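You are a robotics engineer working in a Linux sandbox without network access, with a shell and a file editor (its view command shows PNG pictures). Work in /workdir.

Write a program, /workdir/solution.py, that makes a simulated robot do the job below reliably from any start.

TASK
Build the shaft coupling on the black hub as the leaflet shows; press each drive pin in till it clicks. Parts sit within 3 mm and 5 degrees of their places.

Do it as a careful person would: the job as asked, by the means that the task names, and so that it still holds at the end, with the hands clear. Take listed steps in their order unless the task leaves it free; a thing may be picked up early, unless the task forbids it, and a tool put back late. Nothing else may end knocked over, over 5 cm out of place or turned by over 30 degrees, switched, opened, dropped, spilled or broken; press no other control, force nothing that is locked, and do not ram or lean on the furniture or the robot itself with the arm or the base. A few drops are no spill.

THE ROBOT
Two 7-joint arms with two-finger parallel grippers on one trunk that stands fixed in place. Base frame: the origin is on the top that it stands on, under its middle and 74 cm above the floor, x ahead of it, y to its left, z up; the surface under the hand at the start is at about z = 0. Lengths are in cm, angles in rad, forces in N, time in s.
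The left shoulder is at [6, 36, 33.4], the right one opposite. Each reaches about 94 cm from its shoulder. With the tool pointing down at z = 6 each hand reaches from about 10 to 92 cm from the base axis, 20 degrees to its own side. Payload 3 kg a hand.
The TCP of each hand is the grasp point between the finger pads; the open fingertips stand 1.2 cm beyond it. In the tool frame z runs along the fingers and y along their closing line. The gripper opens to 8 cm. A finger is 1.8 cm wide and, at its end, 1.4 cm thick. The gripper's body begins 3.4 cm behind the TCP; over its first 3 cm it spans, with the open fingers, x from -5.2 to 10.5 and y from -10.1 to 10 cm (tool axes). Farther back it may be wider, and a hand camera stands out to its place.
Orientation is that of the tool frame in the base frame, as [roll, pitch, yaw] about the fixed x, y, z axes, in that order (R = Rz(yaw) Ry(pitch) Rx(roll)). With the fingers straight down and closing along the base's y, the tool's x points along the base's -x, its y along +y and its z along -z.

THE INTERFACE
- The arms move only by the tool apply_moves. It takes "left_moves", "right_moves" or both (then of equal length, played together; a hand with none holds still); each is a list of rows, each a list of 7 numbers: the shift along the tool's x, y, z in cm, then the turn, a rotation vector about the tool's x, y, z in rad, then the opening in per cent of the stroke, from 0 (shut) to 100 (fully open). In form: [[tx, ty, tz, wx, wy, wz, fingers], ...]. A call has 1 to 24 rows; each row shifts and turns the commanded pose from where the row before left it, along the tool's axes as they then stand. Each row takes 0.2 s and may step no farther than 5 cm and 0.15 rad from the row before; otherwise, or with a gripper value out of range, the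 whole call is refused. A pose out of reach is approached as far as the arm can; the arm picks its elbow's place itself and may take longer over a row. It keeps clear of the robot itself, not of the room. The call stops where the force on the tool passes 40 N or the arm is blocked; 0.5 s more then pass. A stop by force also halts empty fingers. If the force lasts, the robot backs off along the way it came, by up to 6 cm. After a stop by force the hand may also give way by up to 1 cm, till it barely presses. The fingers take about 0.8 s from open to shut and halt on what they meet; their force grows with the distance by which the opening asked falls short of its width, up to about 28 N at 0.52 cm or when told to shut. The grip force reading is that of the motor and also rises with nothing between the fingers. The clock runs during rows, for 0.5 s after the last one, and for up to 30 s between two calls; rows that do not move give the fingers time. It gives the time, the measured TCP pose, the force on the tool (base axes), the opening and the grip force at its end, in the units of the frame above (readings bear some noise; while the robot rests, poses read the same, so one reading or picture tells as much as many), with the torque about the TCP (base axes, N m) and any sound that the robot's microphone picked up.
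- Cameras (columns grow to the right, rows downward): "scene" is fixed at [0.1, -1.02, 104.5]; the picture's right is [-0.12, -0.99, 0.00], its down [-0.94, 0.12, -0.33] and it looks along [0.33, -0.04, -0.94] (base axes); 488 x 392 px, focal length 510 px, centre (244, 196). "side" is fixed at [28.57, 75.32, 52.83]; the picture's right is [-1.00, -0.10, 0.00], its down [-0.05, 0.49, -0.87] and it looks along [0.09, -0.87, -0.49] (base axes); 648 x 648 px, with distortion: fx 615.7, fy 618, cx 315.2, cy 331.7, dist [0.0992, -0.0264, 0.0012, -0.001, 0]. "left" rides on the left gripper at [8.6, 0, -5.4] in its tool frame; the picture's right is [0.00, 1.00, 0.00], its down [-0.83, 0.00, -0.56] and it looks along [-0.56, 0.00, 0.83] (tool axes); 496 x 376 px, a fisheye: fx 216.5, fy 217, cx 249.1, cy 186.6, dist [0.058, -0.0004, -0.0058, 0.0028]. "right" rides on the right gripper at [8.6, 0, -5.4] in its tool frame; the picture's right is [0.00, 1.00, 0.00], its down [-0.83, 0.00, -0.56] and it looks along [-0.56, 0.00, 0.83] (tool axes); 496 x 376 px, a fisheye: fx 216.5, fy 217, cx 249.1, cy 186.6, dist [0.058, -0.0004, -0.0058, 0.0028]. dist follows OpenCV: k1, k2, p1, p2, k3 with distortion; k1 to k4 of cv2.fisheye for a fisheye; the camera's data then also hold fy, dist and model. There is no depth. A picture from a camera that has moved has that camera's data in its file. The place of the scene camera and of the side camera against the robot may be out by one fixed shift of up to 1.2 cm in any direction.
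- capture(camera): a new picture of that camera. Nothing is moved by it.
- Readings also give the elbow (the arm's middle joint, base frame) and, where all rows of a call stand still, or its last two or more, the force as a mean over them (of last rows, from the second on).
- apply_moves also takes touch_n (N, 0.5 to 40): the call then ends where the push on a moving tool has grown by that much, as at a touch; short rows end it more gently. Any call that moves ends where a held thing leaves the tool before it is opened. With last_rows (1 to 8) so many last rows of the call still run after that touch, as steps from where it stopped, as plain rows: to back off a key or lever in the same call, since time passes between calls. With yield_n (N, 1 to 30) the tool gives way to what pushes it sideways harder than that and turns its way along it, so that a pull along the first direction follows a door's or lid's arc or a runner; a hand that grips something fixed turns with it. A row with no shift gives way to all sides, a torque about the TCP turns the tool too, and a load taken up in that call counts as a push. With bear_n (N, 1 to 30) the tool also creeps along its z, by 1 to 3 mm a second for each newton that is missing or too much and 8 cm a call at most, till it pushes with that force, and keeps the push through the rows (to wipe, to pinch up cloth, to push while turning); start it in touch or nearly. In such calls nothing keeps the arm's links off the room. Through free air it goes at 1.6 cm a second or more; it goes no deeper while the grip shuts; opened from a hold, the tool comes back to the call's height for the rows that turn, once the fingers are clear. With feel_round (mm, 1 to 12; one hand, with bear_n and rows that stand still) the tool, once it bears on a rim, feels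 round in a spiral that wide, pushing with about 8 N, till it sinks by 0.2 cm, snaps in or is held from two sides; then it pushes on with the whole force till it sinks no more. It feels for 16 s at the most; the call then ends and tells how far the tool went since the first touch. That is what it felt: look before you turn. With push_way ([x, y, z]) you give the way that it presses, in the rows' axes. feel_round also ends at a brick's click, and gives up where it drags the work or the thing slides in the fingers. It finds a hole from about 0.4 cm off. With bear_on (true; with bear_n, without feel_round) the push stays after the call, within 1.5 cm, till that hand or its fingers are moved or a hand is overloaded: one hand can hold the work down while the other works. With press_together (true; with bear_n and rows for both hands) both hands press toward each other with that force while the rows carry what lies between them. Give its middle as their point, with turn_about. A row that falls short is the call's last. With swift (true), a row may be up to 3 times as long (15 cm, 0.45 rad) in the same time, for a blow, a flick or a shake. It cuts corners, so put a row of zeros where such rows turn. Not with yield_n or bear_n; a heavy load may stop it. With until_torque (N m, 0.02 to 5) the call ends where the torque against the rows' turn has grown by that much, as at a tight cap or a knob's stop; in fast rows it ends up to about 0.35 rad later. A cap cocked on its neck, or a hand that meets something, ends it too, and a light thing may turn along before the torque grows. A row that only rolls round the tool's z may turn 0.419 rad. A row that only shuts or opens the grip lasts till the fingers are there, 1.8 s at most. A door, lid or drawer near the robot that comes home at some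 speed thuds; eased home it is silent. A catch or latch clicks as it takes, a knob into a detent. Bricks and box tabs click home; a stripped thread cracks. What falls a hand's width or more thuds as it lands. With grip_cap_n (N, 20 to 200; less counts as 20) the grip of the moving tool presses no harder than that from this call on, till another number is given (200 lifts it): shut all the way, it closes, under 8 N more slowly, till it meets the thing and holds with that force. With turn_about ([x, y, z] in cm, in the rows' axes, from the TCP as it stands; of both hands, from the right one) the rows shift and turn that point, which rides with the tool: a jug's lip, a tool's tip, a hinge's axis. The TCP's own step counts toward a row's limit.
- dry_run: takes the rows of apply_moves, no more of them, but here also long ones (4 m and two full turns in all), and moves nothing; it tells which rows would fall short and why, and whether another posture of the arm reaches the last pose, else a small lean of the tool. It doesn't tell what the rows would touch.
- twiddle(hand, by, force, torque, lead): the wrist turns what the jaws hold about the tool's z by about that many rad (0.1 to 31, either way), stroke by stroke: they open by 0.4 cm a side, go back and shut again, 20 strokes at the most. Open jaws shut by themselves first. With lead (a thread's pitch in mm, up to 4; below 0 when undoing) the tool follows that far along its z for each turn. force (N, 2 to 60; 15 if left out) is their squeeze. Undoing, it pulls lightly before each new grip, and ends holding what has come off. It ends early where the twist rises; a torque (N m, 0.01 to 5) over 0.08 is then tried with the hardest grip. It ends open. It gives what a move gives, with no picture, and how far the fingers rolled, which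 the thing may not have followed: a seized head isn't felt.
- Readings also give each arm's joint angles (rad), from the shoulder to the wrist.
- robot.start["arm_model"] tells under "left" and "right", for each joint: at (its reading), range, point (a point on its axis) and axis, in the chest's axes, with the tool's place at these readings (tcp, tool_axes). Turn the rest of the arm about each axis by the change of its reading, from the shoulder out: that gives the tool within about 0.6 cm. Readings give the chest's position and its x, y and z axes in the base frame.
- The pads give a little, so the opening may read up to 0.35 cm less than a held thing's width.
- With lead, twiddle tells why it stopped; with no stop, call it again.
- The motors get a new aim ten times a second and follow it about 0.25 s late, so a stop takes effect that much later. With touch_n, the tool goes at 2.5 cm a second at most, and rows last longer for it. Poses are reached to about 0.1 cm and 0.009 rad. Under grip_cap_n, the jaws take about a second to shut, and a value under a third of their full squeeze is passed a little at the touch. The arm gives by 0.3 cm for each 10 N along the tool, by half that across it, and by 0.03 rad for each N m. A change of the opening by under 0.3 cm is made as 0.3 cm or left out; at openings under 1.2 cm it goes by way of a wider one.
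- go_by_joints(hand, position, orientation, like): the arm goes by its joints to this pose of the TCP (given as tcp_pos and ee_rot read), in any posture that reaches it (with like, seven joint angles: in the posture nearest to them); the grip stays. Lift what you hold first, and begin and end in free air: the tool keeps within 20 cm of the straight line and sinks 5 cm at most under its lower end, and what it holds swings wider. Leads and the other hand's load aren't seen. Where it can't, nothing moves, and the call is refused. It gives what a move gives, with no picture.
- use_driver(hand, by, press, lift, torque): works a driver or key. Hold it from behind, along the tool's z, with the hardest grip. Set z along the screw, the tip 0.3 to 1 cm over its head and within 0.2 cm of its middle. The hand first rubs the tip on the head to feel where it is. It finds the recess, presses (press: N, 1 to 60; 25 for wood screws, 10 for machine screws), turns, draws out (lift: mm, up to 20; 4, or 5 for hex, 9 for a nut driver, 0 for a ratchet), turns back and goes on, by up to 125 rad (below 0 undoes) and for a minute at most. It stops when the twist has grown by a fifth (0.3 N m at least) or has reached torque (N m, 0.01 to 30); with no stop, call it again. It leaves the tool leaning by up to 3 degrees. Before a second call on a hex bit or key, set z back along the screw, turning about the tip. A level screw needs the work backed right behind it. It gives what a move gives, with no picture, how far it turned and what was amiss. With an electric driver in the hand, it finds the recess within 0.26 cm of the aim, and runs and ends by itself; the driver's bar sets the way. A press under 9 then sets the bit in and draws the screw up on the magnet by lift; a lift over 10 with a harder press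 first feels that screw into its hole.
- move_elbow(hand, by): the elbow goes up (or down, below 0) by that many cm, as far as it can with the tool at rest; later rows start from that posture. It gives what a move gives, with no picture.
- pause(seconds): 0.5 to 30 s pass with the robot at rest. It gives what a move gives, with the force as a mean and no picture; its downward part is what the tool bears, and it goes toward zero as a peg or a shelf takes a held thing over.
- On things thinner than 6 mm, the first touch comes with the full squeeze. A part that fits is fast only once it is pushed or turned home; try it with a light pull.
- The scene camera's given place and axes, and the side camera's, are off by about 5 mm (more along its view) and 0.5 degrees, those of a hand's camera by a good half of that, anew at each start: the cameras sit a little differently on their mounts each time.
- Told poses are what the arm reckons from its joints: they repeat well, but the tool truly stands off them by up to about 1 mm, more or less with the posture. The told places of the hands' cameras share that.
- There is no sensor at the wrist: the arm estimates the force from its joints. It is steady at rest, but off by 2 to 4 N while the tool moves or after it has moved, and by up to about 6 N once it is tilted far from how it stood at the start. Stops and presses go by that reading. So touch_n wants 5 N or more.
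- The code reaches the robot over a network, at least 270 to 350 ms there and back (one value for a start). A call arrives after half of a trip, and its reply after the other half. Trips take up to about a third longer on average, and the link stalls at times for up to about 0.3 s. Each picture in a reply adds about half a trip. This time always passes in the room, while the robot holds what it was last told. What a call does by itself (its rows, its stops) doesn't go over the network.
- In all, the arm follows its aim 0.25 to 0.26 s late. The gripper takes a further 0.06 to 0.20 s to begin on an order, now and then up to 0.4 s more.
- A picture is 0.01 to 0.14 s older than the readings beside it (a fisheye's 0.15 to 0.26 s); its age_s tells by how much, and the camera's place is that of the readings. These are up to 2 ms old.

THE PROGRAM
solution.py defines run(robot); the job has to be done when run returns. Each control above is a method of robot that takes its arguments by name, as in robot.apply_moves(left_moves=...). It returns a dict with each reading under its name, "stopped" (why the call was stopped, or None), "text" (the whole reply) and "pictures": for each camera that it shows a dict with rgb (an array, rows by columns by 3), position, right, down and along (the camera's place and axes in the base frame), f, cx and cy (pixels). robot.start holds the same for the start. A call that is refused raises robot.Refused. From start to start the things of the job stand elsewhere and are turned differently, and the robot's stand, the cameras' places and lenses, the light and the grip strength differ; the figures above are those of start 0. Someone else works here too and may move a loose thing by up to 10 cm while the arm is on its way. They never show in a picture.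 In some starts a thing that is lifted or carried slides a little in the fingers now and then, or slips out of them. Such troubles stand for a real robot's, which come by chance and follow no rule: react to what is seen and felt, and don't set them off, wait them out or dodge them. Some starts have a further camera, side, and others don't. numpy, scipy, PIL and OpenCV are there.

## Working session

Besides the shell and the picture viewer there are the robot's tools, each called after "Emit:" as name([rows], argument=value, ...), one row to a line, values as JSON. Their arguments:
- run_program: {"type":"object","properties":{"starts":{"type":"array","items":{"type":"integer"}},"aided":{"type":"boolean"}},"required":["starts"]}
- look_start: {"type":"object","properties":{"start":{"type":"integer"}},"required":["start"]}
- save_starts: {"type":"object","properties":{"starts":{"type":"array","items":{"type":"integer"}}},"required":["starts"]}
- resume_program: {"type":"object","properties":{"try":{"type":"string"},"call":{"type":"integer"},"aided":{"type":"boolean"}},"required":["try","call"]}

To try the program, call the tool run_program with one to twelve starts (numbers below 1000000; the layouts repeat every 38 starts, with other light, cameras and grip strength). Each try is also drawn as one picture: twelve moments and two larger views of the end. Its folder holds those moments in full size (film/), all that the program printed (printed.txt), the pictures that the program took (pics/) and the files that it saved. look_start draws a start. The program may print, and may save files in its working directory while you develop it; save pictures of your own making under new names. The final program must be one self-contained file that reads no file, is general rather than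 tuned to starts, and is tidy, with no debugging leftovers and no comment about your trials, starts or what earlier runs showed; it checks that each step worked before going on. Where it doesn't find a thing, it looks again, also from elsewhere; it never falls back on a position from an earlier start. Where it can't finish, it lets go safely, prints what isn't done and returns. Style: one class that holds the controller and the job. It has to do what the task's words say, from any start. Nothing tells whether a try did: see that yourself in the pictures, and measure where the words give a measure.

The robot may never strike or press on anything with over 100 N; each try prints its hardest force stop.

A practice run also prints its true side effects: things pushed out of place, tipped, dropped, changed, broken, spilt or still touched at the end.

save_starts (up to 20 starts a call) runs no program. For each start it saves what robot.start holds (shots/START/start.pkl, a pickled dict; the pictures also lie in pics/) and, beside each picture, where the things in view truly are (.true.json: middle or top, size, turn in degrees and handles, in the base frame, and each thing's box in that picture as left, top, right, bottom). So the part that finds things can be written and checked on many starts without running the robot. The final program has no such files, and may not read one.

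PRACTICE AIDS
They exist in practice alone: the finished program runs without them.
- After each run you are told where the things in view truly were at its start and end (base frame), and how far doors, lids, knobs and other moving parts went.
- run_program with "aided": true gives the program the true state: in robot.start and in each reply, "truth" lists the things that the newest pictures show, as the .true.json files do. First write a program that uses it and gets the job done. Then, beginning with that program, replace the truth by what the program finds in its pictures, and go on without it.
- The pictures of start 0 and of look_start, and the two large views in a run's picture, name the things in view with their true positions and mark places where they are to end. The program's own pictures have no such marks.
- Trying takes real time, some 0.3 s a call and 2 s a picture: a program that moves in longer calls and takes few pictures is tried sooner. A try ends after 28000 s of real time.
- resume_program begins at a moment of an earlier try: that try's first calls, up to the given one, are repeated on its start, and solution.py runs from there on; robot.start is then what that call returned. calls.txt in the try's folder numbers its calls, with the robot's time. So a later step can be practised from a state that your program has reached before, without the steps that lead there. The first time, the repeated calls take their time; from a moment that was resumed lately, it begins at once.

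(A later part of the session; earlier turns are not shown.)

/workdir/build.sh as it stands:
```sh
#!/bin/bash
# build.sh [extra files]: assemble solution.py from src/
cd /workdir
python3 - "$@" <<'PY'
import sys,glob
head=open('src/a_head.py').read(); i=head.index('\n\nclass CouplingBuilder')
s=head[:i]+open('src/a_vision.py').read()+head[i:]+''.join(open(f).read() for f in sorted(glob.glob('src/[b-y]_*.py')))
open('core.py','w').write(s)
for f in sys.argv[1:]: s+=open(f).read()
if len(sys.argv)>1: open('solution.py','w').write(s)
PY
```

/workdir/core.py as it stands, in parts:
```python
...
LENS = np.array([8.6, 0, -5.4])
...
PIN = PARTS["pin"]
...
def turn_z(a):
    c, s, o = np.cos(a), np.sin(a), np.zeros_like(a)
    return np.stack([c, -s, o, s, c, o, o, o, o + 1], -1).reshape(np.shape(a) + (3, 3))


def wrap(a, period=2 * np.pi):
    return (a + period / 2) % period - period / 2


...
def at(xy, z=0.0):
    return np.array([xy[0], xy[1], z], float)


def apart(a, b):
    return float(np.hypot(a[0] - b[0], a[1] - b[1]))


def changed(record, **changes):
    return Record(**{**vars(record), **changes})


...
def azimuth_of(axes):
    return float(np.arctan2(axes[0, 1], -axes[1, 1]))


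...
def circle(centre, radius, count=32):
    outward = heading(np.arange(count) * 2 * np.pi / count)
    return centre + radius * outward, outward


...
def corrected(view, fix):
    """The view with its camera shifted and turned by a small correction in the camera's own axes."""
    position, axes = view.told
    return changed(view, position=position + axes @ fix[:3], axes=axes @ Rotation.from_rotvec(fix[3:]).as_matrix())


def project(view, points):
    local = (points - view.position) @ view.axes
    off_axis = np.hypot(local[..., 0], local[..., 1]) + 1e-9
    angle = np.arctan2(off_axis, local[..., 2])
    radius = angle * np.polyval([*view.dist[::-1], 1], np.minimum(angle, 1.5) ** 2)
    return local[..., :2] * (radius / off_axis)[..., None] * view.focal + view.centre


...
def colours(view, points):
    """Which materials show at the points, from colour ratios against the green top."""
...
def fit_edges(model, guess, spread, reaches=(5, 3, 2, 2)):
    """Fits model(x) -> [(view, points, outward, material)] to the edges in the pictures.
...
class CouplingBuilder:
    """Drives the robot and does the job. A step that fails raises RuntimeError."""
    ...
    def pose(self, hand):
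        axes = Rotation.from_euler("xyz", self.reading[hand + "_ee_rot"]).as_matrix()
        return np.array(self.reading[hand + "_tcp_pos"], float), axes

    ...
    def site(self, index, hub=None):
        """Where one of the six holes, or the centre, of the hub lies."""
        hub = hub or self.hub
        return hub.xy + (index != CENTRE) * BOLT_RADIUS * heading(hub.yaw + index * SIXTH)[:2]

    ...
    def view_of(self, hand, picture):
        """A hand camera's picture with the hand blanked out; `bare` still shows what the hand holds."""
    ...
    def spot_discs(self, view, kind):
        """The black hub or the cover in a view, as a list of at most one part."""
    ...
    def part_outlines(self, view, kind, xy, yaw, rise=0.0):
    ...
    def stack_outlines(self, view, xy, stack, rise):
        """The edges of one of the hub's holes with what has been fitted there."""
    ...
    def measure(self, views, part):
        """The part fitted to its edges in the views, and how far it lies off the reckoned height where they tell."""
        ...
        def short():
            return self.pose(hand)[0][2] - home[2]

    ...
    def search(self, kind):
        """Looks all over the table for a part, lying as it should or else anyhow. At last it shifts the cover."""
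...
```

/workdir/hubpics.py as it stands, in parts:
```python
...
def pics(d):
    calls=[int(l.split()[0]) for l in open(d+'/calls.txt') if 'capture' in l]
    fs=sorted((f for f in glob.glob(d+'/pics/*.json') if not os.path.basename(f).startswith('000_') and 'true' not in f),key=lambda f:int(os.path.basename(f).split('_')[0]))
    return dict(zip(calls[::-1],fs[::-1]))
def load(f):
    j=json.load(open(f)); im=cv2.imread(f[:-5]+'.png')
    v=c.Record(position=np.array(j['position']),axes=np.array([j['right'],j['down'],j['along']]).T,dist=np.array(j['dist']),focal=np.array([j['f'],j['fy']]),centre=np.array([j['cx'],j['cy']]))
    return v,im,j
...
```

```bash
cd /workdir; python3 - <<'EOF'
import glob,re,numpy as np
tot={}
for f in sorted(glob.glob('runs/033_start*/out.txt')):
    L=open(f).read().split('\n'); kind=None; out=[]
    for i,l in enumerate(L):
        m=re.match(r'\s+m (\w+) 2 ',l)
        if m: kind=m.group(1)
        if 'seat/thread/lower' in l and 'seat/thread' not in L[i-1]:
            tot.setdefault(kind,[0,0])[0]+=1
            j=i; seq=[]
            while 'seat/thread' in L[j]: seq.append(L[j]); j+=1
            fr=[k for k,s in enumerate(seq) if 'since the first touch' in s or 'sank' in s or 'felt' in s]
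            if fr:
                tot[kind][1]+=1
                P=[np.array(re.search(r'\[(.*?)\]',s).group(1).split(','),float) for s in seq]
                out.append(f"{kind[:3]}{seq[0].split()[0]}{seq[0].split()[3]}{np.round(P[-1]-P[fr[0]-1],2)[:2]}x{len(fr)}")
    print(f[14:17],*out)
print(tot)
EOF
grep -h "thread/move" runs/033_start152/out.txt | grep -v "as much as was asked" | cut -c1-420 | sed -n 1,4p
```

```text
147
148
149
150
151
152
154
155
156
157
158
173
{'spacer': [12, 0], 'pin': [75, 0], 'collar': [72, 0], 'buffer': [72, 0], 'cover': [12, 0]}
102 229.0 persist/fit/fetch/seat/thread/move l [32.67, -8.69, 6.68] F [-1.3, -2.7, 2.3] w 1.31 30.9 the left tool went since the first touch: [0.06, -0.01, -0.57] heard: snap stopped in row 5 (left hand): it sank and bears again, or is held from two sides; the commanded pose is now the measured one 
128 285.8 persist/fit/fetch/seat/thread/move r [30.35, -4.46, 6.37] F [-0.5, -2.4, 17.5] w 1.31 30.9 heard: snap 
153 347.2 persist/fit/fetch/seat/thread/move l [25.68, -4.52, 6.53] F [-2.1, -0.4, 1.2] w 1.31 30.9 the left tool went since the first touch: [0.04, -0.05, -0.61] heard: snap stopped in row 5 (left hand): it sank and bears again, or is held from two sides; the commanded pose is now the measured one 
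185 420.6 persist/fit/fetch/seat/thread/move l [23.28, -8.49, 6.95] F [-2.4, -1.5, 2.8] w 1.31 31.0 the left tool went since the first touch: [0.0, 0.01, -0.57] stopped in row 5 (left hand): it sank and bears again, or is held from two sides; the commanded pose is now the measured one 
```

```bash
cd /workdir; grep -n -B4 -A2 "^102 229" runs/033_start152/out.txt | cut -c1-330; grep -c "first touch" runs/033_*/out.txt
```

```text
125-99 214.3 persist/fit/fetch/seat/travel/follow l [32.63, -8.61, 12.61] F [0.3, -0.7, 0.5] w 1.28 31.2 [ 1.1  0.3 -0.   2.3  0.   0.5  1. ] 
126-100 216.9 persist/fit/fetch/seat/thread/lower/move l [32.56, -8.66, 8.59] F [-0.7, -0.8, 1.4] w 1.28 30.9 
127-101 220.4 persist/fit/fetch/seat/thread/lower/move l [32.6, -8.68, 7.5] F [0.0, -2.3, 3.4] w 1.28 31.3 
128-SHORT pin False [ 0.   -0.07  0.85]
129:102 229.0 persist/fit/fetch/seat/thread/move l [32.67, -8.69, 6.68] F [-1.3, -2.7, 2.3] w 1.31 30.9 the left tool went since the first touch: [0.06, -0.01, -0.57] heard: snap stopped in row 5 (left hand): it sank and bears again, or is held from two sides; the commanded pose is now the measured one 
130-103 230.7 persist/fit/fetch/seat/release/set_fingers/move l [32.65, -8.7, 6.78] F [-1.0, -1.4, 0.5] w 2.02 0.0 
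131-SHOWS pin 0 True 0.0 []
runs/033_start147/out.txt:16
runs/033_start148/out.txt:15
runs/033_start149/out.txt:12
runs/033_start150/out.txt:16
runs/033_start151/out.txt:11
runs/033_start152/out.txt:14
runs/033_start154/out.txt:15
runs/033_start155/out.txt:14
runs/033_start156/out.txt:14
runs/033_start157/out.txt:23
runs/033_start158/out.txt:16
runs/033_start173/out.txt:12
```

```bash
cd /workdir; cat > felt.py <<'EOF'
import glob,re,sys,numpy as np
tot={}
for f in sorted(glob.glob(f'runs/{sys.argv[1]}_start*/out.txt')):
    L=[l for l in open(f).read().split('\n') if not l.startswith('SHORT')]; kind=None; out=[]
    for i,l in enumerate(L):
        m=re.match(r'\s+m (\w+) 2 ',l)
        if m: kind=m.group(1)
        if 'seat/thread/lower' in l and 'seat/thread' not in L[i-1]:
            tot.setdefault(kind,[0,0])[0]+=1
            j=i; seq=[]
            while 'seat/thread' in L[j]: seq.append(L[j]); j+=1
            fr=[k for k,s in enumerate(seq) if 'first touch' in s]
            if fr and kind!='pin':
                tot[kind][1]+=1
                P=[np.array(re.search(r'\[(.*?)\]',s).group(1).split(','),float) for s in seq]
                d=P[-1]-P[fr[0]-1]; dt=float(seq[fr[0]].split()[1])-float(seq[fr[0]-1].split()[1])
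                out.append(f"{kind[:2]}{seq[0].split()[0]}{seq[0].split()[3]}({d[0]*10:.1f},{d[1]*10:.1f})z{P[fr[0]-1][2]:.1f}/{dt:.0f}s"+'!'*(len(fr)-1))
    print(f[14:17],*out)
print(tot)
EOF
python3 felt.py 033
```

```text
147 sp89l(-0.8,0.2)z6.7/3s co374l(-1.2,0.7)z8.1/5s co414r(-0.9,-2.9)z8.3/6s co456l(-0.6,-1.8)z8.0/9s bu480l(-0.6,0.8)z8.2/5s bu503l(-0.2,-1.0)z8.4/6s bu526l(-1.0,0.9)z8.2/5s bu549l(0.0,-0.1)z8.1/4s bu572l(-1.7,-0.1)z8.3/5s bu613l(-0.8,0.2)z8.2/6s
148 sp52r(-0.5,-0.4)z6.7/3s co366r(0.3,-0.9)z8.1/4s co407r(1.0,-2.5)z8.0/10s co430l(-0.4,-1.8)z8.4/12s bu498r(0.4,-2.2)z8.4/6s bu521r(1.0,0.3)z8.2/3s bu543r(-1.8,-0.8)z8.3/5s bu566r(-0.7,-0.8)z8.2/6s bu593l(0.0,-0.4)z8.3/4s bu615l(0.4,0.5)z8.2/6s co638r(0.3,-0.8)z9.9/4s
149 co389r(2.8,0.6)z8.1/10s co429r(-0.1,0.7)z8.2/4s bu494l(0.0,0.9)z8.2/6s bu517r(0.3,0.2)z8.3/5s bu540r(1.4,1.0)z8.3/5s! bu585l(-0.1,1.2)z8.2/4s bu629r(-0.1,-0.3)z8.2/6s bu672l(-0.8,0.9)z8.2/6s
150 sp52r(-1.2,-1.0)z6.6/6s co432r(-1.0,-1.4)z8.2/3s! bu495l(1.0,0.3)z8.2/4s bu519r(-0.1,-0.7)z8.3/4s bu542r(0.5,-1.1)z8.2/4s bu565l(-0.6,1.8)z8.2/14s bu609r(-0.9,-0.7)z8.2/4s bu651l(-0.4,0.0)z8.3/6s!
151 co310r(-1.4,1.5)z8.2/4s bu420r(0.1,0.0)z8.2/7s bu443r(-0.3,0.2)z8.2/4s bu467l(-0.1,1.3)z8.2/4s! bu491l(-1.3,1.1)z8.3/5s bu513l(0.6,-0.7)z8.2/5s bu552l(0.0,-0.1)z8.3/4s
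152 co412r(-0.4,-0.8)z8.1/4s bu482l(0.1,0.3)z8.2/6s! bu506l(0.0,-0.2)z8.2/4s bu529l(-0.8,0.7)z8.1/6s bu552l(-1.0,-0.4)z8.2/4s bu595l(-0.1,1.5)z8.2/8s! bu635l(0.3,0.6)z8.1/6s co657r(-0.1,-0.4)z9.9/4s
154 sp69r(-0.5,0.2)z6.7/3s co345l(-0.5,2.9)z8.1/9s co367r(-1.5,1.2)z8.2/8s bu463l(0.2,0.1)z8.2/4s bu488l(0.4,0.4)z8.2/4s bu511l(0.3,1.0)z8.3/4s bu535l(-0.1,0.2)z8.3/4s bu576l(0.0,0.4)z8.2/7s bu619l(-0.2,0.3)z8.2/3s
155 sp116r(0.7,-0.4)z6.7/3s co349r(0.1,-0.9)z8.1/5s co403r(1.1,-0.9)z8.1/4s co426r(2.5,0.1)z8.0/8s co448r(0.1,-2.5)z8.2/6s bu511r(1.9,-2.1)z8.4/7s bu534r(-0.1,0.3)z8.4/4s bu557r(-0.3,0.3)z8.3/7s bu580l(0.4,0.1)z8.2/4s bu602l(-0.1,0.1)z8.2/4s bu624l(0.7,-0.2)z8.2/5s
156 sp52r(-0.2,-1.1)z6.7/4s co262r(-0.5,-1.1)z8.1/4s co328r(-0.4,-1.8)z8.1/5s co369r(-1.5,-1.3)z8.2/7s bu435l(0.0,0.7)z8.2/8s bu458l(-0.5,0.7)z8.3/7s bu481l(0.2,0.0)z8.2/4s bu505r(1.0,-6.7)z8.4/4s! bu529l(-0.5,0.1)z8.1/4s bu551l(0.4,-0.2)z8.2/6s
157 sp96r(0.8,-2.0)z6.5/8s co391r(-1.0,-1.3)z8.1/6s co412r(0.7,-2.7)z8.0/12s co434r(0.3,-1.8)z8.1/5s bu550r(1.3,-1.0)z8.5/5s! bu574r(0.9,-0.1)z8.5/6s! bu598r(0.8,-3.6)z8.4/3s! bu623l(-0.8,0.0)z8.2/4s! bu646l(-0.5,0.2)z8.3/4s bu669l(-0.5,-1.2)z8.2/4s! co693r(0.3,0.6)z9.9/3s
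158 sp77l(-1.4,2.7)z6.6/19s co450r(0.0,0.6)z8.2/4s co472r(-1.8,-2.0)z8.0/10s bu495r(1.0,0.5)z8.3/6s bu518r(-0.3,-0.1)z8.2/4s bu541l(-1.0,1.0)z8.3/5s bu564l(-0.6,0.9)z8.2/5s bu608l(-0.3,0.7)z8.2/4s bu647l(-0.1,0.7)z8.2/4s co668l(1.5,-0.4)z9.8/7s
173 sp52r(-1.7,-4.2)z6.6/18s bu437l(-0.5,1.0)z8.2/5s bu460l(0.7,-0.1)z8.2/4s bu492l(-0.5,0.1)z8.2/3s bu515l(-0.9,-0.2)z8.3/5s! bu560l(0.1,0.4)z8.2/4s bu599l(0.3,-1.1)z8.2/7s co621l(-0.5,0.1)z10.0/4s
{'spacer': [12, 9], 'pin': [75, 0], 'collar': [72, 25], 'buffer': [72, 72], 'cover': [12, 5]}
```

```bash
cd /workdir; for s in 155 157; do grep -E "m hub|SHORT" runs/033_start$s/out.txt | tail -42 | cut -c1-90; echo; done; grep -n "SHORT" src/*.py
```

```text
     m hub 1 [22.71  1.98] 0.245 rise -0.03 fit 0.75 
     m hub 1 [22.68  1.98] 0.244 rise 0.04 fit 0.83 
     m hub 1 [22.69  2.  ] 0.248 rise 0.08 fit 0.81 
SHORT spacer False [ 0.07 -0.03  1.37]
     m hub 1 [22.76  1.92] 0.243 rise 0.04 fit 0.82 
SHORT pin False [ 0.03 -0.01  0.71]
     m hub 1 [22.69  1.99] 0.247 rise 0.04 fit 0.75 
SHORT pin False [ 0.1  -0.02  1.21]
     m hub 1 [22.67  1.86] 0.249 rise 0.04 fit 0.74 
SHORT pin False [ 0.09 -0.02  1.14]
     m hub 1 [22.67  1.83] 0.247 rise 0.01 fit 0.77 
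SHORT pin False [ 0.   -0.05  0.71]
     m hub 1 [22.73  1.85] 0.239 rise 0.04 fit 0.76 
SHORT pin False [ 0.   -0.04  1.18]
     m hub 1 [22.72  1.88] 0.234 rise 0.08 fit 0.75 
SHORT pin False [-0.   -0.05  0.82]
     m hub 1 [22.64  1.89] 0.242 rise 0.02 fit 0.75 
SHORT collar False [ 0.06 -0.01  2.82]
     m hub 1 [22.66  1.86] 0.242 rise -0.0 fit 0.68 
SHORT collar False [ 0.03  0.01 -0.  ]
     m hub 1 [22.64  1.91] 0.255 rise 0.0 fit 0.66 
SHORT collar False [0.06 0.03 2.86]
     m hub 1 [22.65  1.93] 0.246 rise 0.04 fit 0.71 
SHORT collar False [ 0.06 -0.06  2.72]
     m hub 1 [22.74  1.95] 0.249 rise 0.03 fit 0.65 
SHORT collar False [0.01 0.05 2.98]
     m hub 1 [22.8   1.93] 0.239 rise -0.01 fit 0.66 
SHORT collar False [ 0.   -0.02  0.01]
     m hub 1 [22.69  1.94] 0.247 rise 0.02 fit 0.67 
SHORT buffer False [0.04 0.06 2.14]
     m hub 1 [22.71  1.91] 0.247 rise 0.02 fit 0.67 
SHORT buffer False [0.04 0.04 2.16]
     m hub 1 [22.73  1.91] 0.248 rise 0.02 fit 0.64 
SHORT buffer False [0.   0.04 2.05]
     m hub 1 [22.78  1.93] 0.244 rise 0.03 fit 0.64 
SHORT buffer False [ 0.02 -0.08  1.99]
     m hub 1 [22.78  1.91] 0.242 rise 0.01 fit 0.74 
SHORT buffer False [-0.02 -0.09  2.  ]
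     m hub 1 [22.79  1.92] 0.238 rise 0.02 fit 0.69 
SHORT buffer False [ 0.05 -0.08  1.96]
     m hub 1 [22.79  1.97] 0.236 rise 0.04 fit 0.72 
SHORT cover False [-0.05 -0.01 -0.05]

SHORT spacer False [-0.01 -0.03  1.28]
     m hub 1 [26.97 11.96] 0.523 rise -0.01 fit 0.75 
SHORT pin False [ 0.06 -0.03  1.2 ]
     m hub 1 [26.99 11.96] 0.524 rise 0.01 fit 0.72 
SHORT pin False [-0.01 -0.06  1.3 ]
     m hub 1 [27.02 11.98] 0.522 rise 0.0 fit 0.72 
SHORT pin False [ 0.02 -0.01  1.38]
     m hub 1 [26.99 12.  ] 0.519 rise -0.01 fit 0.73 
SHORT pin False [ 0.01 -0.07  1.3 ]
     m hub 1 [26.98 12.01] 0.519 rise -0.02 fit 0.7 
SHORT pin False [ 0.05 -0.06  1.21]
     m hub 1 [27.   11.94] 0.539 rise 0.01 fit 0.74 
     m hub 1 [27.04 11.91] 0.536 rise -0.02 fit 0.7 
SHORT pin False [ 0.08 -0.02  1.17]
     m hub 1 [27.04 11.9 ] 0.541 rise -0.06 fit 0.7 
SHORT pin False [ 0.02 -0.05  1.09]
     m hub 1 [27.07 12.03] 0.557 rise -0.06 fit 0.68 
SHORT collar False [ 0.04 -0.01  2.92]
     m hub 1 [27.09 12.03] 0.562 rise -0.06 fit 0.69 
SHORT collar False [0.05 0.06 2.74]
     m hub 1 [27.11 12.09] 0.57 rise -0.03 fit 0.61 
SHORT collar False [-0.01  0.04  2.89]
     m hub 1 [27.14 11.97] 0.561 rise -0.11 fit 0.59 
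SHORT collar False [ 0.02 -0.02 -0.05]
     m hub 1 [27.08 11.97] 0.566 rise -0.08 fit 0.62 
SHORT collar False [0.   0.03 0.02]
     m hub 1 [27.08 12.01] 0.557 rise -0.09 fit 0.66 
SHORT collar False [ 0.04 -0.   -0.01]
     m hub 1 [27.09 12.03] 0.561 rise -0.06 fit 0.67 
SHORT buffer False [0.06 0.07 2.24]
     m hub 1 [26.95 11.97] 0.556 rise -0.04 fit 0.7 
SHORT buffer False [0.02 0.05 2.17]
     m hub 1 [27.08 12.1 ] 0.574 rise -0.04 fit 0.71 
SHORT buffer False [0.03 0.02 2.12]
     m hub 1 [27.14 11.95] 0.576 rise -0.05 fit 0.6 
SHORT buffer False [-0.01 -0.08  2.  ]
     m hub 1 [27.14 11.9 ] 0.574 rise -0.08 fit 0.63 
SHORT buffer False [-0.01 -0.08  2.  ]
     m hub 1 [27.14 11.92] 0.573 rise -0.02 fit 0.68 
SHORT buffer False [ 0.05 -0.02  1.99]
     m hub 1 [27.07 12.  ] 0.568 rise -0.03 fit 0.77 
SHORT cover False [ 0.   -0.03  1.41]

src/f_handle.py:134:        self.robot.note("SHORT", kind, self.clicked, np.round(self.pose(hand)[0] - home, 2))
```

```bash
cd /workdir; cat > felt2.py <<'EOF'
import glob,re,sys,numpy as np,pickle,core as c
rows=[]
for f in sorted(glob.glob(f'runs/{sys.argv[1]}_start*/out.txt')):
    log=pickle.load(open(f[:-7]+'log.pkl','rb'))
    L=open(f).read().split('\n'); kind=None; out=[]
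    for i,l in enumerate(L):
        if l.startswith('SHORT'):
            kind=l.split()[1]; short=np.array(re.search(r'\[(.*?)\]',l).group(1).split(),float)
            if kind in('pin',): continue
            P=lambda s:np.array(re.search(r'\[(.*?)\]',s).group(1).split(','),float)
            home=P(L[i-1])-short; j=i+1
            while 'release' not in L[j] and 'seat/' in L[j]: j+=1
            if 'release' not in L[j]: continue
            end=P(L[j-1] if not L[j-1].startswith('SHORT') else L[j-2]); n=int(L[i-1].split()[0])
            e=[x for x in log if x['n']<n][-1]; R=e['pose'][1]
            k=i-1
            while 'seat/thread' in L[k]: k-=1
            pre=P(L[k]) if 'follow' in L[k] else home
            d=R.T@(end-home); t=R.T@(P(L[k+1])-home)
            rows.append((f[14:17],kind,e['hand'],short[2]>0.25,d[0],d[1],t[0],t[1],c.azimuth_of(R)))
for s in sorted({r[0] for r in rows}):
    for h in('left','right'):
        print(s,h[0],*[f"{r[1][:2]}{'*'*r[3]}({r[4]*10:.1f},{r[5]*10:.1f})" for r in rows if r[0]==s and r[2]==h and r[1] in('collar','buffer')])
for k in('spacer','collar','buffer','cover'):
    a=np.array([r[4:8] for r in rows if r[1]==k]); print(k,a.mean(0).round(3),a.std(0).round(3))
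EOF
python3 felt2.py 033
```

```text
Traceback (most recent call last):
  File "/workdir/felt2.py", line 23, in <module>
    print(s,h[0],*[f"{r[1][:2]}{'*'*r[3]}({r[4]*10:.1f},{r[5]*10:.1f})" for r in rows if r[0]==s and r[2]==h and r[1] in('collar','buffer')])
                                ~~~^~~~~
TypeError: can't multiply sequence by non-int of type 'numpy.bool'
```

```bash
cd /workdir; sed -i "s/'\*'\*r\[3\]/'*'*int(r[3])/" felt2.py; python3 felt2.py 033
```

```text
147 l co(0.3,-0.4) co(0.2,0.0) co*(-1.2,-0.3) co*(-2.2,-1.7) bu*(0.3,-0.0) bu*(-1.5,0.1) bu*(-0.9,-0.0) bu*(-0.3,-0.1) bu*(-0.6,-1.6) bu*(-0.5,-0.2)
147 r co(0.3,-0.3) co*(-2.5,0.7)
148 l co(0.2,-0.2) co*(-2.3,0.4) co(0.3,-0.1) bu*(-0.6,-0.1) bu*(-0.5,-0.1)
148 r co(0.6,-0.5) co*(0.5,0.2) co*(0.5,2.6) bu*(-0.3,-2.3) bu*(-0.8,-0.9) bu*(-1.5,1.3) bu*(-0.4,0.3)
149 l co(-0.8,-0.2) co(-0.2,0.3) bu*(-0.8,0.7) bu*(0.5,-0.9) bu*(0.2,-0.2)
149 r co(-0.4,-0.0) co(-0.2,-0.4) co*(2.7,-2.2) co*(1.4,-0.5) bu*(-0.7,-0.8) bu*(-0.2,-2.2) bu*(0.3,0.1)
150 l co(-0.1,0.1) co(-0.1,-0.5) co(-0.2,0.4) co(-0.2,0.2) bu*(-1.5,0.9) bu*(-0.4,-2.0) bu*(-0.1,0.5)
150 r co(-0.3,-0.1) co*(-0.9,0.3) bu*(-0.4,0.0) bu*(0.8,-0.5) bu*(-1.3,0.0)
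151 l co(0.1,0.1) co(0.3,0.1) co(0.2,0.1) bu*(-0.2,-1.1) bu*(-0.5,-1.4) bu*(-1.1,0.5) bu*(-0.4,0.1)
151 r co(0.2,0.5) co(-0.4,0.3) co*(-2.4,-0.1) bu*(-0.9,0.8) bu*(-0.9,0.1)
152 l co(-0.3,-0.4) co(0.2,0.1) co(-0.3,0.2) co(-0.8,-0.6) bu*(-0.2,-0.9) bu*(-0.9,0.4) bu*(-0.4,0.1) bu*(-1.3,-0.1) bu*(0.8,-0.6) bu*(-0.2,-0.5)
152 r co(-0.0,-0.4) co*(-0.5,0.5)
154 l co(-0.1,-0.1) co*(3.1,0.4) co(-0.1,-0.3) bu*(-1.0,-0.0) bu*(-0.0,-0.9) bu*(0.2,-1.3) bu*(-0.1,-0.8) bu*(-0.1,0.3) bu*(-0.2,-0.0)
154 r co*(-2.2,-1.2) co(1.0,-0.4) co(-0.2,0.4)
155 l co(-0.1,-0.1) bu*(-0.1,0.9) bu*(-0.7,-0.5) bu*(-0.2,1.5)
155 r co*(-0.4,-1.1) co(-0.2,-0.3) co*(1.6,-0.8) co*(2.9,1.3) co*(-1.9,0.7) bu*(-1.9,-2.0) bu*(-0.6,-0.5) bu*(-0.5,-0.6)
156 l co(-0.0,0.0) bu*(-0.1,0.2) bu*(0.1,0.3) bu*(0.5,-0.0) bu*(-0.8,-0.9) bu*(-0.5,-0.7)
156 r co*(0.3,-1.1) co(-0.1,0.1) co(-0.7,0.4) co*(0.6,1.6) co*(-1.8,0.5) bu*(1.0,7.0)
157 l co(0.1,0.3) co(0.3,0.0) bu*(-1.1,-0.4) bu*(-0.2,-0.8) bu*(-1.4,0.3)
157 r co*(1.2,-0.9) co*(2.1,-1.1) co*(0.8,1.1) co(-0.4,0.2) bu*(-1.4,-1.3) bu*(0.3,-1.1) bu*(1.0,3.4)
158 l co(-0.6,-0.1) bu*(-0.5,-1.0) bu*(0.5,-0.4) bu*(-0.3,0.4) bu*(0.6,0.5)
158 r co(-1.2,0.0) co(0.2,-0.4) co(0.2,-0.5) co*(-1.2,-0.1) co*(0.9,-2.1) bu*(-1.9,0.3) bu*(-0.3,-0.6)
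173 l co(-0.4,0.2) co(-0.5,-0.4) bu*(-0.4,0.9) bu*(0.7,-0.8) bu*(-0.6,0.4) bu*(-1.2,-0.6) bu*(-0.3,0.3) bu*(-1.0,0.7)
173 r co(-0.4,0.1) co(-0.0,0.0) co(-0.8,0.1) co(-0.2,0.5)
spacer [ 0.011 -0.05  -0.     0.006] [0.165 0.101 0.034 0.026]
collar [-0.009 -0.007 -0.01   0.002] [0.108 0.071 0.027 0.028]
buffer [-0.042 -0.011 -0.003  0.009] [0.065 0.123 0.031 0.028]
cover [ 0.049 -0.003  0.008  0.007] [0.044 0.03  0.028 0.031]
```

```bash
cd /workdir; ./build.sh; cat > offl.py <<'EOF'
import pickle,json,glob,numpy as np,cv2,core as c
from hubpics import pics,load
from scipy.spatial.transform import Rotation
S=pickle.load(open('shots/0/start.pkl','rb'))
class R0:
    start=S; Refused=Exception
    def note(s,*a): pass
def builder():
    return c.CouplingBuilder(R0())
MOUNT=np.array([[0,1,0],[-0.83,0,-0.56],[-0.56,0,0.83]]).T
p=S['pictures']['left']; b0=builder(); P,A=b0.pose('left')
MOUNT=Rotation.from_matrix(A.T@np.transpose([p[k] for k in('right','down','along')])).as_matrix(); LENS=A.T@(np.array(p['position'])-P)
def view(b,f,width=8.0):
    v,im,j=load(f); hand=f.split('_')[-1][:-5]
    axes=Rotation.from_matrix(v.axes).as_matrix()@MOUNT.T; pos=v.position-axes@LENS
    b.reading=dict(b.reading); b.reading[hand+'_tcp_pos']=pos; b.reading[hand+'_ee_rot']=Rotation.from_matrix(axes).as_euler('xyz'); b.reading[hand+'_width']=width
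    return b.view_of(hand,dict(j,rgb=im[...,::-1]))
def calib(b,fs):
    views=[view(b,f) for f in fs]; hand=views[0].hand; places=[]
    for v in views:
        b.hub=b.measure([v],b.spot_discs(v,'hub')[0] if b.hub is None else b.hub); places.append(b.hub.xy)
    x,fit=c.fit_edges(lambda x:[o for v in views for o in b.part_outlines(c.corrected(v,x[4:]),"hub",x[:2],*x[2:4])],[*np.mean(places[1:],0),b.hub.yaw,0,*b.arms[hand].lens_fix],[0.5,0.5,0.1,0.03,0.3,0.3,0.3,0.005,0.005,0.005],(16,12,8,5,3,2,2))
    b.arms[hand].lens_fix=x[4:]; b.hub=c.changed(b.hub,xy=x[:2],yaw=x[2],rise=x[3]); print(hand,x.round(3),round(fit,2))
if __name__=='__main__':
    print(LENS)
    P=pics('runs/034_start168'); N=sorted(P); print([(n,P[n].split('_')[-1][0]) for n in N[:20]])
    b=builder(); calib(b,[P[n] for n in N[8:12]]); calib(b,[P[n] for n in N[12:16]])
    for n in N[16:]:
        if n>390: break
        v=view(b,P[n],2.3)
        if c.apart(v.tool[0],b.hub.xy)>14 or abs(v.position[2]-18.5)>2.5: continue
        b.stacks=[[] for _ in range(7)]
        best=None
        if n>230:
            b.stacks[6]=['spacer']
            for i in range(6):
                col=c.colours(v,c.circle(c.at(b.site(i),4.6),1.0,16)[0]).collar.mean()
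                b.stacks[i]=['pin']+['collar']*int(col>.25)
        h=b.measure([v],b.hub); print(n,v.hand,h.xy.round(2),round(np.degrees(h.yaw),1),round(h.rise,2),round(h.fit,2),[len(s) for s in b.stacks],'az',round(np.degrees(c.azimuth_of(v.tool[1]))),[b.site(i,h).round(2) for i in range(6) if c.apart(b.site(i,h),(27.8,-5.3))<1])
EOF
python3 offl.py
```

```text
[ 8.59989353  0.07687335 -5.35995538]
[(5, 'r'), (8, 'r'), (10, 'r'), (12, 'r'), (15, 'l'), (17, 'l'), (20, 'l'), (22, 'l'), (24, 'l'), (26, 'l'), (28, 'l'), (30, 'l'), (33, 'r'), (35, 'r'), (37, 'r'), (39, 'r'), (41, 'r'), (44, 'r'), (50, 'r'), (63, 'l')]
left [ 3.2086e+01 -2.9150e+00 -5.2500e-01 -6.3000e-02 -1.7700e-01  3.0000e-02
 -6.0000e-03 -7.0000e-03  0.0000e+00  1.0000e-03] 0.83
right [ 3.2035e+01 -2.9360e+00 -5.1600e-01 -5.0000e-03  9.6000e-02  5.0000e-03
 -1.5700e-01 -7.0000e-03  6.0000e-03 -2.0000e-03] 0.91
50 right [32.04 -2.91] -29.6 -0.0 0.91 [0, 0, 0, 0, 0, 0, 0] az -75 [array([28.03, -5.27])]
91 right [32.04 -2.95] -29.6 0.0 0.93 [0, 0, 0, 0, 0, 0, 0] az 165 [array([28.02, -5.31])]
118 left [32.07 -2.9 ] -30.1 -0.07 0.72 [0, 0, 0, 0, 0, 0, 0] az -150 [array([28.03, -5.23])]
143 left [32.04 -2.95] -30.1 -0.07 0.7 [0, 0, 0, 0, 0, 0, 0] az -60 [array([28.  , -5.28])]
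169 right [32.04 -2.95] -29.6 -0.0 0.71 [0, 0, 0, 0, 0, 0, 0] az -30 [array([28.02, -5.3 ])]
195 left [32.08 -2.94] -30.1 -0.05 0.57 [0, 0, 0, 0, 0, 0, 0] az 30 [array([28.04, -5.26])]
223 left [32.11 -2.94] -30.1 -0.05 0.49 [0, 0, 0, 0, 0, 0, 0] az 90 [array([28.07, -5.26])]
241 left [31.97 -2.91] -31.8 -0.08 0.72 [1, 1, 1, 1, 1, 1, 1] az 150 [array([27.86, -5.11])]
263 left [31.93 -2.92] -31.9 -0.08 0.72 [2, 1, 1, 1, 1, 1, 1] az -152 [array([27.82, -5.12])]
286 right [31.9  -2.92] -31.5 -0.07 0.69 [2, 2, 1, 1, 1, 1, 1] az -92 [array([27.81, -5.15])]
307 right [31.87 -2.94] -31.8 -0.11 0.65 [2, 2, 2, 1, 1, 1, 1] az -32 [array([27.76, -5.14])]
329 right [31.87 -2.89] -31.4 -0.1 0.59 [2, 2, 2, 2, 1, 1, 1] az 28 [array([27.78, -5.12])]
384 left [31.87 -2.97] -32.7 -0.13 0.64 [2, 2, 2, 2, 2, 1, 1] az 28 [array([27.73, -5.11])]
```

```bash
cd /workdir; cat > tops.py <<'EOF'
import pickle,sys,numpy as np,cv2,core as c,offl
from scipy.spatial.transform import Rotation
sys.modules['solution']=c
def views(run,pat):
    log=pickle.load(open(f'runs/{run}/log.pkl','rb'))
    for e in log:
        if pat not in e['who']: continue
        b=offl.builder(); vars(b).update(e['state']); h=e['hand']
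        b.reading=dict(b.reading); b.reading[h+'_tcp_pos']=e['pose'][0]; b.reading[h+'_ee_rot']=Rotation.from_matrix(e['pose'][1]).as_euler('xyz'); b.reading[h+'_width']=e['opening']
        pic=dict(e['pic']); pic['rgb']=cv2.imdecode(pic['png'],1)
        yield e,b,b.view_of(h,pic)
if __name__=='__main__':
  for run in sys.argv[1:]:
    for e,b,v in views(run,'seat/look_at_hub'):
        if not all(b.stacks[:6]) or len(b.stacks[2])>2: continue
        hub=b.measure([v],b.hub); out=[]
        for i in range(6):
            s=b.site(i,hub)
            x,fit=c.fit_edges(lambda x:[(v,*c.circle(c.at(x,hub.rise+c.PIN_TOP-0.08),c.PIN.radius-0.03,16),'light')],s,[.2,.2],(4,3,2))
            d=(c.turn_z(-hub.yaw-i*c.SIXTH)@c.at(x-s))[:2]*10
            out.append(f'({d[0]:4.1f},{d[1]:4.1f}){fit:.1f}')
        print(e['n'],e['hand'][0],hub.xy.round(2),round(np.degrees(hub.yaw),1),round(hub.rise,2),'az',round(np.degrees(c.wrap(c.azimuth_of(v.tool[1])-hub.yaw))/60),*out)
    print()
EOF
python3 tops.py 033_start155 033_start157 033_start148 033_start151
```

```text
347 r [22.64  1.89] 13.9 0.02 az 3 (-0.6,-0.0)0.7 (-0.7,-0.1)0.9 ( 0.1, 0.1)0.9 (-0.2,-0.4)0.7 ( 0.4, 0.4)0.8 (-0.6, 0.0)0.8
380 r [22.66  1.86] 13.9 -0.0 az -2 (-1.1,-0.0)0.8 (-0.5,-0.1)0.8 (-0.1, 0.1)0.8 (-0.2,-0.0)0.9 ( 0.5, 0.7)0.5 (-0.7, 0.1)0.7
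401 r [22.64  1.91] 14.6 0.0 az -1 (-1.3,-0.6)0.6 (-0.3, 0.6)0.8 (-0.3,-0.1)0.9 (-0.6, 0.0)0.9 ( 0.4, 0.6)0.7 (-0.8,-0.8)0.5
424 r [22.65  1.93] 14.1 0.04 az 0 ( 0.1, 0.5)0.6 (-0.4, 0.1)0.7 ( 0.3,-0.2)0.8 (-0.7, 0.0)0.8 ( 0.4, 0.8)0.7 (-0.2, 0.2)0.8
446 r [22.74  1.95] 14.2 0.03 az 1 ( 0.1, 0.5)0.5 (-0.1, 1.3)0.4 ( 0.0,-0.2)0.8 (-1.7, 0.2)0.7 ( 0.4, 0.7)0.7 (-0.4, 0.0)0.8
485 l [22.8   1.93] 13.7 -0.01 az 2 (-0.6,-0.4)0.8 (-0.7,-0.9)0.5 (-0.0,-0.1)0.5 (-1.5, 0.2)0.7 (-0.0,-0.4)0.9 (-0.0,-0.0)0.8
509 r [22.69  1.94] 14.2 0.02 az 3 (-0.7,-0.3)0.7 (-0.1, 0.1)0.9 ( 0.3, 0.0)0.7 (-0.1,-0.7)0.3 (-0.3,-0.4)0.7 (-0.1,-0.0)0.8
532 r [22.71  1.91] 14.2 0.02 az -2 (-0.6,-0.7)0.7 (-0.1, 0.2)0.8 ( 0.1, 0.2)0.8 (-1.1, 0.2)0.9 ( 0.4, 0.5)0.6 (-0.8,-0.6)0.5
555 r [22.73  1.91] 14.2 0.02 az 0 (-0.6,-1.1)0.6 (-0.8, 0.6)0.8 ( 0.1,-0.2)0.9 (-1.2, 0.2)0.8 (-0.2,-0.1)0.7 (-0.8,-0.8)0.5

389 r [27.07 12.03] 31.9 -0.06 az 3 ( 0.6, 0.3)0.7 (-0.7, 0.3)0.8 ( 0.2,-0.0)0.9 (-0.5,-0.3)0.5 (-0.9, 0.1)0.7 (-1.6, 0.2)0.8
410 r [27.09 12.03] 32.2 -0.06 az -2 ( 0.8, 0.4)0.8 (-0.8,-0.1)0.9 (-0.2,-0.3)0.8 (-0.9,-0.0)0.8 (-0.4, 0.0)0.5 (-1.3,-0.4)0.6
432 r [27.11 12.09] 32.7 -0.03 az -1 ( 0.3, 0.3)0.6 (-0.2,-1.5)0.6 (-0.1,-0.3)0.7 (-0.9, 0.2)0.8 (-0.7, 0.7)0.8 (-2.7, 0.5)0.6
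454 l [27.14 11.97] 32.1 -0.11 az 0 ( 1.3,-1.1)0.4 ( 0.1,-1.5)0.6 ( 0.3, 0.1)0.6 (-0.7,-0.2)0.6 (-0.5, 0.7)0.8 (-0.9, 0.5)0.8
476 l [27.08 11.97] 32.5 -0.08 az 1 ( 0.3, 0.3)0.5 ( 0.3, 0.3)0.4 ( 0.1,-0.0)0.8 ( 0.0,-0.2)0.7 (-0.7, 0.4)0.5 (-1.0, 0.4)0.9
525 r [27.08 12.01] 31.9 -0.09 az 2 ( 0.7, 0.7)0.8 (-0.2,-0.6)0.5 (-0.1, 0.1)0.5 (-0.2,-0.3)0.6 (-0.7,-0.1)0.8 (-0.8, 0.5)0.7
548 r [27.09 12.03] 32.1 -0.06 az 3 ( 0.6, 0.5)0.8 (-0.3,-0.8)0.8 ( 0.3, 0.2)0.8 (-0.3,-0.4)0.5 (-0.8,-0.5)0.7 (-0.7, 0.2)0.9
572 r [26.95 11.97] 31.8 -0.04 az -1 (-0.6,-0.3)0.8 (-0.5,-0.9)0.9 (-0.1, 0.1)0.8 (-0.0,-0.2)0.7 (-0.0, 0.5)0.5 ( 0.5,-1.0)0.6
596 r [27.08 12.1 ] 32.9 -0.04 az -1 (-0.8,-1.0)0.6 (-0.1,-0.2)0.9 (-0.2,-0.0)0.7 (-0.1, 0.1)0.7 (-0.3, 0.2)0.8 ( 0.2, 0.9)0.5

281 l [25.09 10.42] 4.9 -0.1 az -3 (-0.4,-0.5)0.7 ( 0.1, 0.2)0.9 ( 0.2, 0.1)0.7 (-0.3,-0.6)0.6 (-0.3, 0.0)0.8 (-0.7, 0.1)0.9
322 r [25.02 10.52] 5.2 -0.02 az -2 (-0.4,-0.2)0.8 ( 0.1, 0.2)0.8 ( 0.1, 0.2)0.7 (-0.6,-0.3)0.8 (-0.8, 0.9)0.6 (-0.8, 0.2)0.7
364 r [25.03 10.51] 5.3 -0.01 az -1 (-0.1,-0.9)0.6 ( 0.4, 0.1)0.8 (-0.0,-0.1)0.7 (-0.7,-0.3)0.8 (-0.4, 0.5)0.7 (-0.6, 0.1)0.4
405 r [25.04 10.52] 5.3 0.02 az 0 ( 0.6, 0.8)0.6 ( 0.3,-0.2)0.8 ( 0.3,-0.5)0.8 (-0.9,-0.1)0.6 (-0.4, 0.6)0.6 (-0.3, 0.6)0.8
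428 l [25.15 10.39] 5.6 -0.07 az 1 (-0.2,-0.0)0.6 (-0.0,-0.1)0.5 ( 0.8,-1.0)0.8 (-1.0, 0.6)0.6 (-0.4, 0.1)0.8 (-0.6, 0.1)0.9
473 l [25.15 10.41] 5.6 -0.07 az 2 (-0.3,-0.1)0.8 (-0.2,-0.6)0.6 ( 0.0,-0.5)0.4 (-1.5, 0.5)0.7 ( 0.8, 0.5)0.9 (-0.6, 0.1)0.8
496 r [25.09 10.48] 5.9 -0.03 az 3 (-0.4,-0.2)0.8 ( 0.2, 0.1)0.9 ( 0.4,-0.6)0.8 (-0.3,-1.0)0.4 ( 0.5, 0.2)0.6 (-0.7, 0.4)0.8
519 r [25.12 10.45] 6.0 0.0 az -1 (-0.2,-0.6)0.8 (-0.1, 0.2)0.8 ( 0.3,-0.4)0.5 (-0.9, 0.4)0.9 ( 0.4, 0.2)0.5 ( 0.4,-1.0)0.4
541 r [25.14 10.5 ] 5.7 0.04 az 0 (-0.3,-0.8)0.7 (-0.2,-0.3)1.0 ( 0.0,-0.0)0.8 (-1.2, 0.9)0.7 ( 0.5, 0.4)0.6 ( 0.0, 1.0)0.5

266 r [25.4   1.84] 4.6 -0.02 az -3 (-0.2,-0.0)0.7 (-0.1, 0.1)0.8 ( 0.4, 0.3)0.9 ( 0.5,-0.3)0.5 ( 0.3,-0.1)0.9 ( 0.7, 0.1)0.8
287 r [25.41  1.83] 4.5 -0.02 az -2 (-0.2,-0.3)0.7 (-0.1,-0.1)0.7 ( 0.1, 0.3)0.6 ( 0.5,-0.3)0.9 ( 0.2, 0.8)0.6 ( 0.3, 0.1)0.7
308 r [25.39  1.83] 4.2 -0.04 az -1 (-0.4, 0.2)0.4 (-0.2,-0.1)0.6 ( 0.2, 0.1)0.9 ( 0.4,-0.4)0.8 ( 0.1, 0.7)0.9 ( 0.1,-0.2)0.5
330 l [25.34  1.84] 4.2 -0.06 az 0 ( 0.3,-0.9)0.4 ( 0.1,-0.4)0.6 (-0.2,-0.1)0.8 ( 0.6,-0.2)0.7 ( 0.1, 0.7)0.7 ( 0.4, 0.6)0.8
353 l [25.31  1.87] 4.6 -0.06 az 1 (-0.4, 0.3)0.4 ( 1.4, 0.1)0.5 (-0.1,-0.6)0.7 ( 0.0, 0.2)0.6 ( 0.2, 0.5)0.8 ( 0.4, 0.3)0.9
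395 l [25.34  1.87] 4.6 -0.11 az 2 (-0.2, 0.3)0.6 (-0.1,-0.1)0.6 (-0.4,-0.2)0.4 ( 0.0,-0.0)0.6 (-0.7, 0.2)0.7 ( 0.9, 0.2)0.7
418 r [25.4   1.82] 4.6 -0.07 az 3 (-0.1, 0.1)0.6 ( 0.0, 0.0)0.5 ( 0.1, 0.3)0.7 (-0.1,-0.2)0.4 (-0.6,-0.4)0.7 ( 0.5, 0.3)0.8
441 r [25.38  1.89] 4.5 -0.04 az -1 ( 0.0,-0.2)0.8 (-0.5,-0.5)0.7 (-0.7,-0.2)0.6 ( 0.2,-0.2)0.8 (-0.3,-0.1)0.6 (-0.3, 0.6)0.4
464 l [25.38  1.87] 4.9 -0.07 az -1 (-0.4, 0.1)0.5 (-1.1,-0.5)0.9 (-0.4,-0.2)0.8 ( 0.5, 0.1)0.6 (-0.5,-0.1)0.6 ( 0.4, 0.1)0.5
```

```bash
cd /workdir; cat > tops2.py <<'EOF'
import numpy as np,cv2,core as c,offl
from hubpics import pics
ims=[]
for run,cal,ns,buf in (('034_start168',8,[241,263,286,307,329,384],0),('034_start165',None,[496,520,544,590,635,678],1)):
    P=pics('runs/'+run); N=sorted(P); b=offl.builder()
    if cal is None:
        cal=[i for i,n in enumerate(N) if n>53][0]; print([(n,P[n].split('_')[-1][0]) for n in N[cal:cal+10]])
    offl.calib(b,[P[n] for n in N[cal:cal+4]]); offl.calib(b,[P[n] for n in N[cal+4:cal+8]])
    row=[]
    for n in ns:
        v=offl.view(b,P[n],2.3)
        b.stacks=[['pin'] for _ in range(6)]+[['spacer']]
        if buf: b.hub.yaw+=c.wrap(np.radians(137-120)-b.hub.yaw,c.SIXTH)
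        for i in range(6):
            col=c.colours(v,c.circle(c.at(b.site(i),4.6),1.0,16)[0]).collar.mean()
            bu=c.colours(v,c.circle(c.at(b.site(i),6.6),1.0,16)[0]).buffer.mean()
            b.stacks[i]=['pin']+['collar']*int(col>.25 or buf)+['buffer']*int(bu>.6)
        hub=b.hub=b.measure([v],b.hub); out=[]
        im=cv2.resize(cv2.imread(P[n][:-5]+'.png'),None,fx=6,fy=6,interpolation=cv2.INTER_CUBIC)
        t=min(range(6),key=lambda i:c.apart(b.site(i),v.tool[0]))
        for i in range(6):
            s=b.site(i,hub)
            x,fit=c.fit_edges(lambda x:[(v,*c.circle(c.at(x,hub.rise+c.PIN_TOP-0.08),c.PIN.radius-0.03,16),'light')],s,[.2,.2],(4,3,2))
            d=(c.turn_z(-hub.yaw-i*c.SIXTH)@c.at(x-s))[:2]*10
            out.append(f'{"*"*(i==t)}({d[0]:4.1f},{d[1]:4.1f}){fit:.1f}')
            for o in b.stack_outlines(v,s,b.stacks[i],hub.rise):
                for p in c.project(v,o[1]): cv2.circle(im,tuple(((p+.5)*6).astype(int).tolist()),2,(0,255,0),-1)
        p=(c.project(v,c.at(b.site(t),5.5))*6).astype(int); row.append(im[p[1]-150:p[1]+150,p[0]-125:p[0]+125])
        print(n,v.hand[0],hub.xy.round(2),round(np.degrees(hub.yaw),1),round(hub.rise,2),*out)
    ims.append(np.hstack(row))
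cv2.imwrite('v/a.png',np.vstack(ims))
EOF
python3 tops2.py
```

```text
left [ 3.2086e+01 -2.9150e+00 -5.2500e-01 -6.3000e-02 -1.7700e-01  3.0000e-02
 -6.0000e-03 -7.0000e-03  0.0000e+00  1.0000e-03] 0.83
right [ 3.2035e+01 -2.9360e+00 -5.1600e-01 -5.0000e-03  9.6000e-02  5.0000e-03
 -1.5700e-01 -7.0000e-03  6.0000e-03 -2.0000e-03] 0.91
241 l [31.97 -2.91] -31.8 -0.08 *(-0.0, 0.3)0.8 (-0.4, 0.1)0.9 (-0.2, 0.7)0.7 (-0.2,-0.2)0.6 (-0.4,-0.1)0.8 (-0.6,-0.4)0.9
263 l [31.93 -2.92] -31.9 -0.08 ( 0.3, 0.0)0.7 *(-0.5,-0.1)0.7 (-0.3, 0.6)0.9 (-0.4,-0.1)0.9 (-0.2,-0.1)0.6 (-1.0,-0.7)0.7
286 r [31.9  -2.92] -31.5 -0.07 ( 0.4,-0.1)0.5 (-0.5,-0.1)0.6 *(-0.2, 0.4)0.8 (-0.4,-0.1)0.9 (-0.4, 0.1)0.9 (-0.4,-0.3)0.6
307 r [31.87 -2.94] -31.8 -0.11 (-0.2,-0.5)0.4 (-0.5, 0.3)0.6 (-0.2,-0.3)0.6 *(-0.1, 0.1)0.8 (-0.6, 0.3)0.9 (-0.8, 0.0)0.8
329 r [31.86 -2.88] -31.3 -0.1 ( 0.2, 0.5)0.6 ( 1.3, 0.0)0.5 (-0.3,-0.4)0.7 (-0.4, 0.5)0.7 *(-0.3, 0.4)0.6 (-0.4, 0.1)0.8
384 l [31.87 -2.97] -32.7 -0.14 (-0.0, 0.8)0.7 ( 1.2,-0.5)0.5 ( 0.0,-0.2)0.8 (-0.2, 0.2)0.8 *(-0.4, 0.5)0.7 (-0.4,-0.0)0.9
[(54, 'l'), (56, 'l'), (58, 'l'), (60, 'l'), (63, 'r'), (65, 'r'), (67, 'r'), (69, 'r'), (71, 'r'), (74, 'r')]
left [ 2.0016e+01  8.3820e+00  2.8300e-01 -1.1400e-01 -2.0000e-01  2.6200e-01
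 -3.9800e-01 -5.0000e-03  1.0000e-03  2.0000e-03] 0.92
right [ 2.0063e+01  8.4580e+00  2.9100e-01  7.7000e-02 -7.6000e-02 -6.2000e-02
 -1.3000e-01 -1.0000e-03  5.0000e-03 -5.0000e-03] 0.91
496 r [20.49  7.94] 16.1 0.05 *(-0.1, 0.2)0.7 (-0.8, 0.1)0.9 (-0.7,-0.1)0.7 (-0.6,-0.6)0.5 ( 0.3, 0.2)0.6 ( 0.3,-0.1)0.7
520 r [20.57  7.96] 16.3 0.02 (-0.5,-0.4)0.9 *(-0.9,-0.1)0.6 (-0.8,-0.2)0.8 (-0.1,-0.3)0.8 ( 0.4, 0.1)0.6 (-0.2, 0.7)0.4
544 r [20.55  7.96] 16.2 0.1 (-0.7,-0.9)0.6 (-0.4,-0.7)0.9 *(-1.1,-0.5)0.8 (-0.7,-0.3)0.7 ( 0.3, 0.3)0.6 ( 0.2, 0.0)0.6
590 r [20.55  7.99] 16.0 0.11 (-0.4, 0.3)0.6 (-0.2,-0.6)0.7 (-0.8,-0.6)0.9 (-0.7,-0.4)0.7 *( 0.0, 0.4)0.7 (-0.3,-0.0)0.6
635 r [20.56  7.95] 16.9 0.14 (-0.6, 0.3)0.6 (-0.3,-0.6)0.8 (-0.8,-0.7)0.9 *( 0.8, 1.6)0.6 (-0.3, 0.2)0.7 (-0.4,-0.1)0.7
678 r [20.4   7.85] 17.1 0.1 (-0.7, 0.3)0.5 (-0.2,-0.4)0.8 (-0.5,-0.4)0.8 *(-1.1, 0.2)0.5 (-0.0, 0.2)0.7 (-0.4,-0.2)0.7
```

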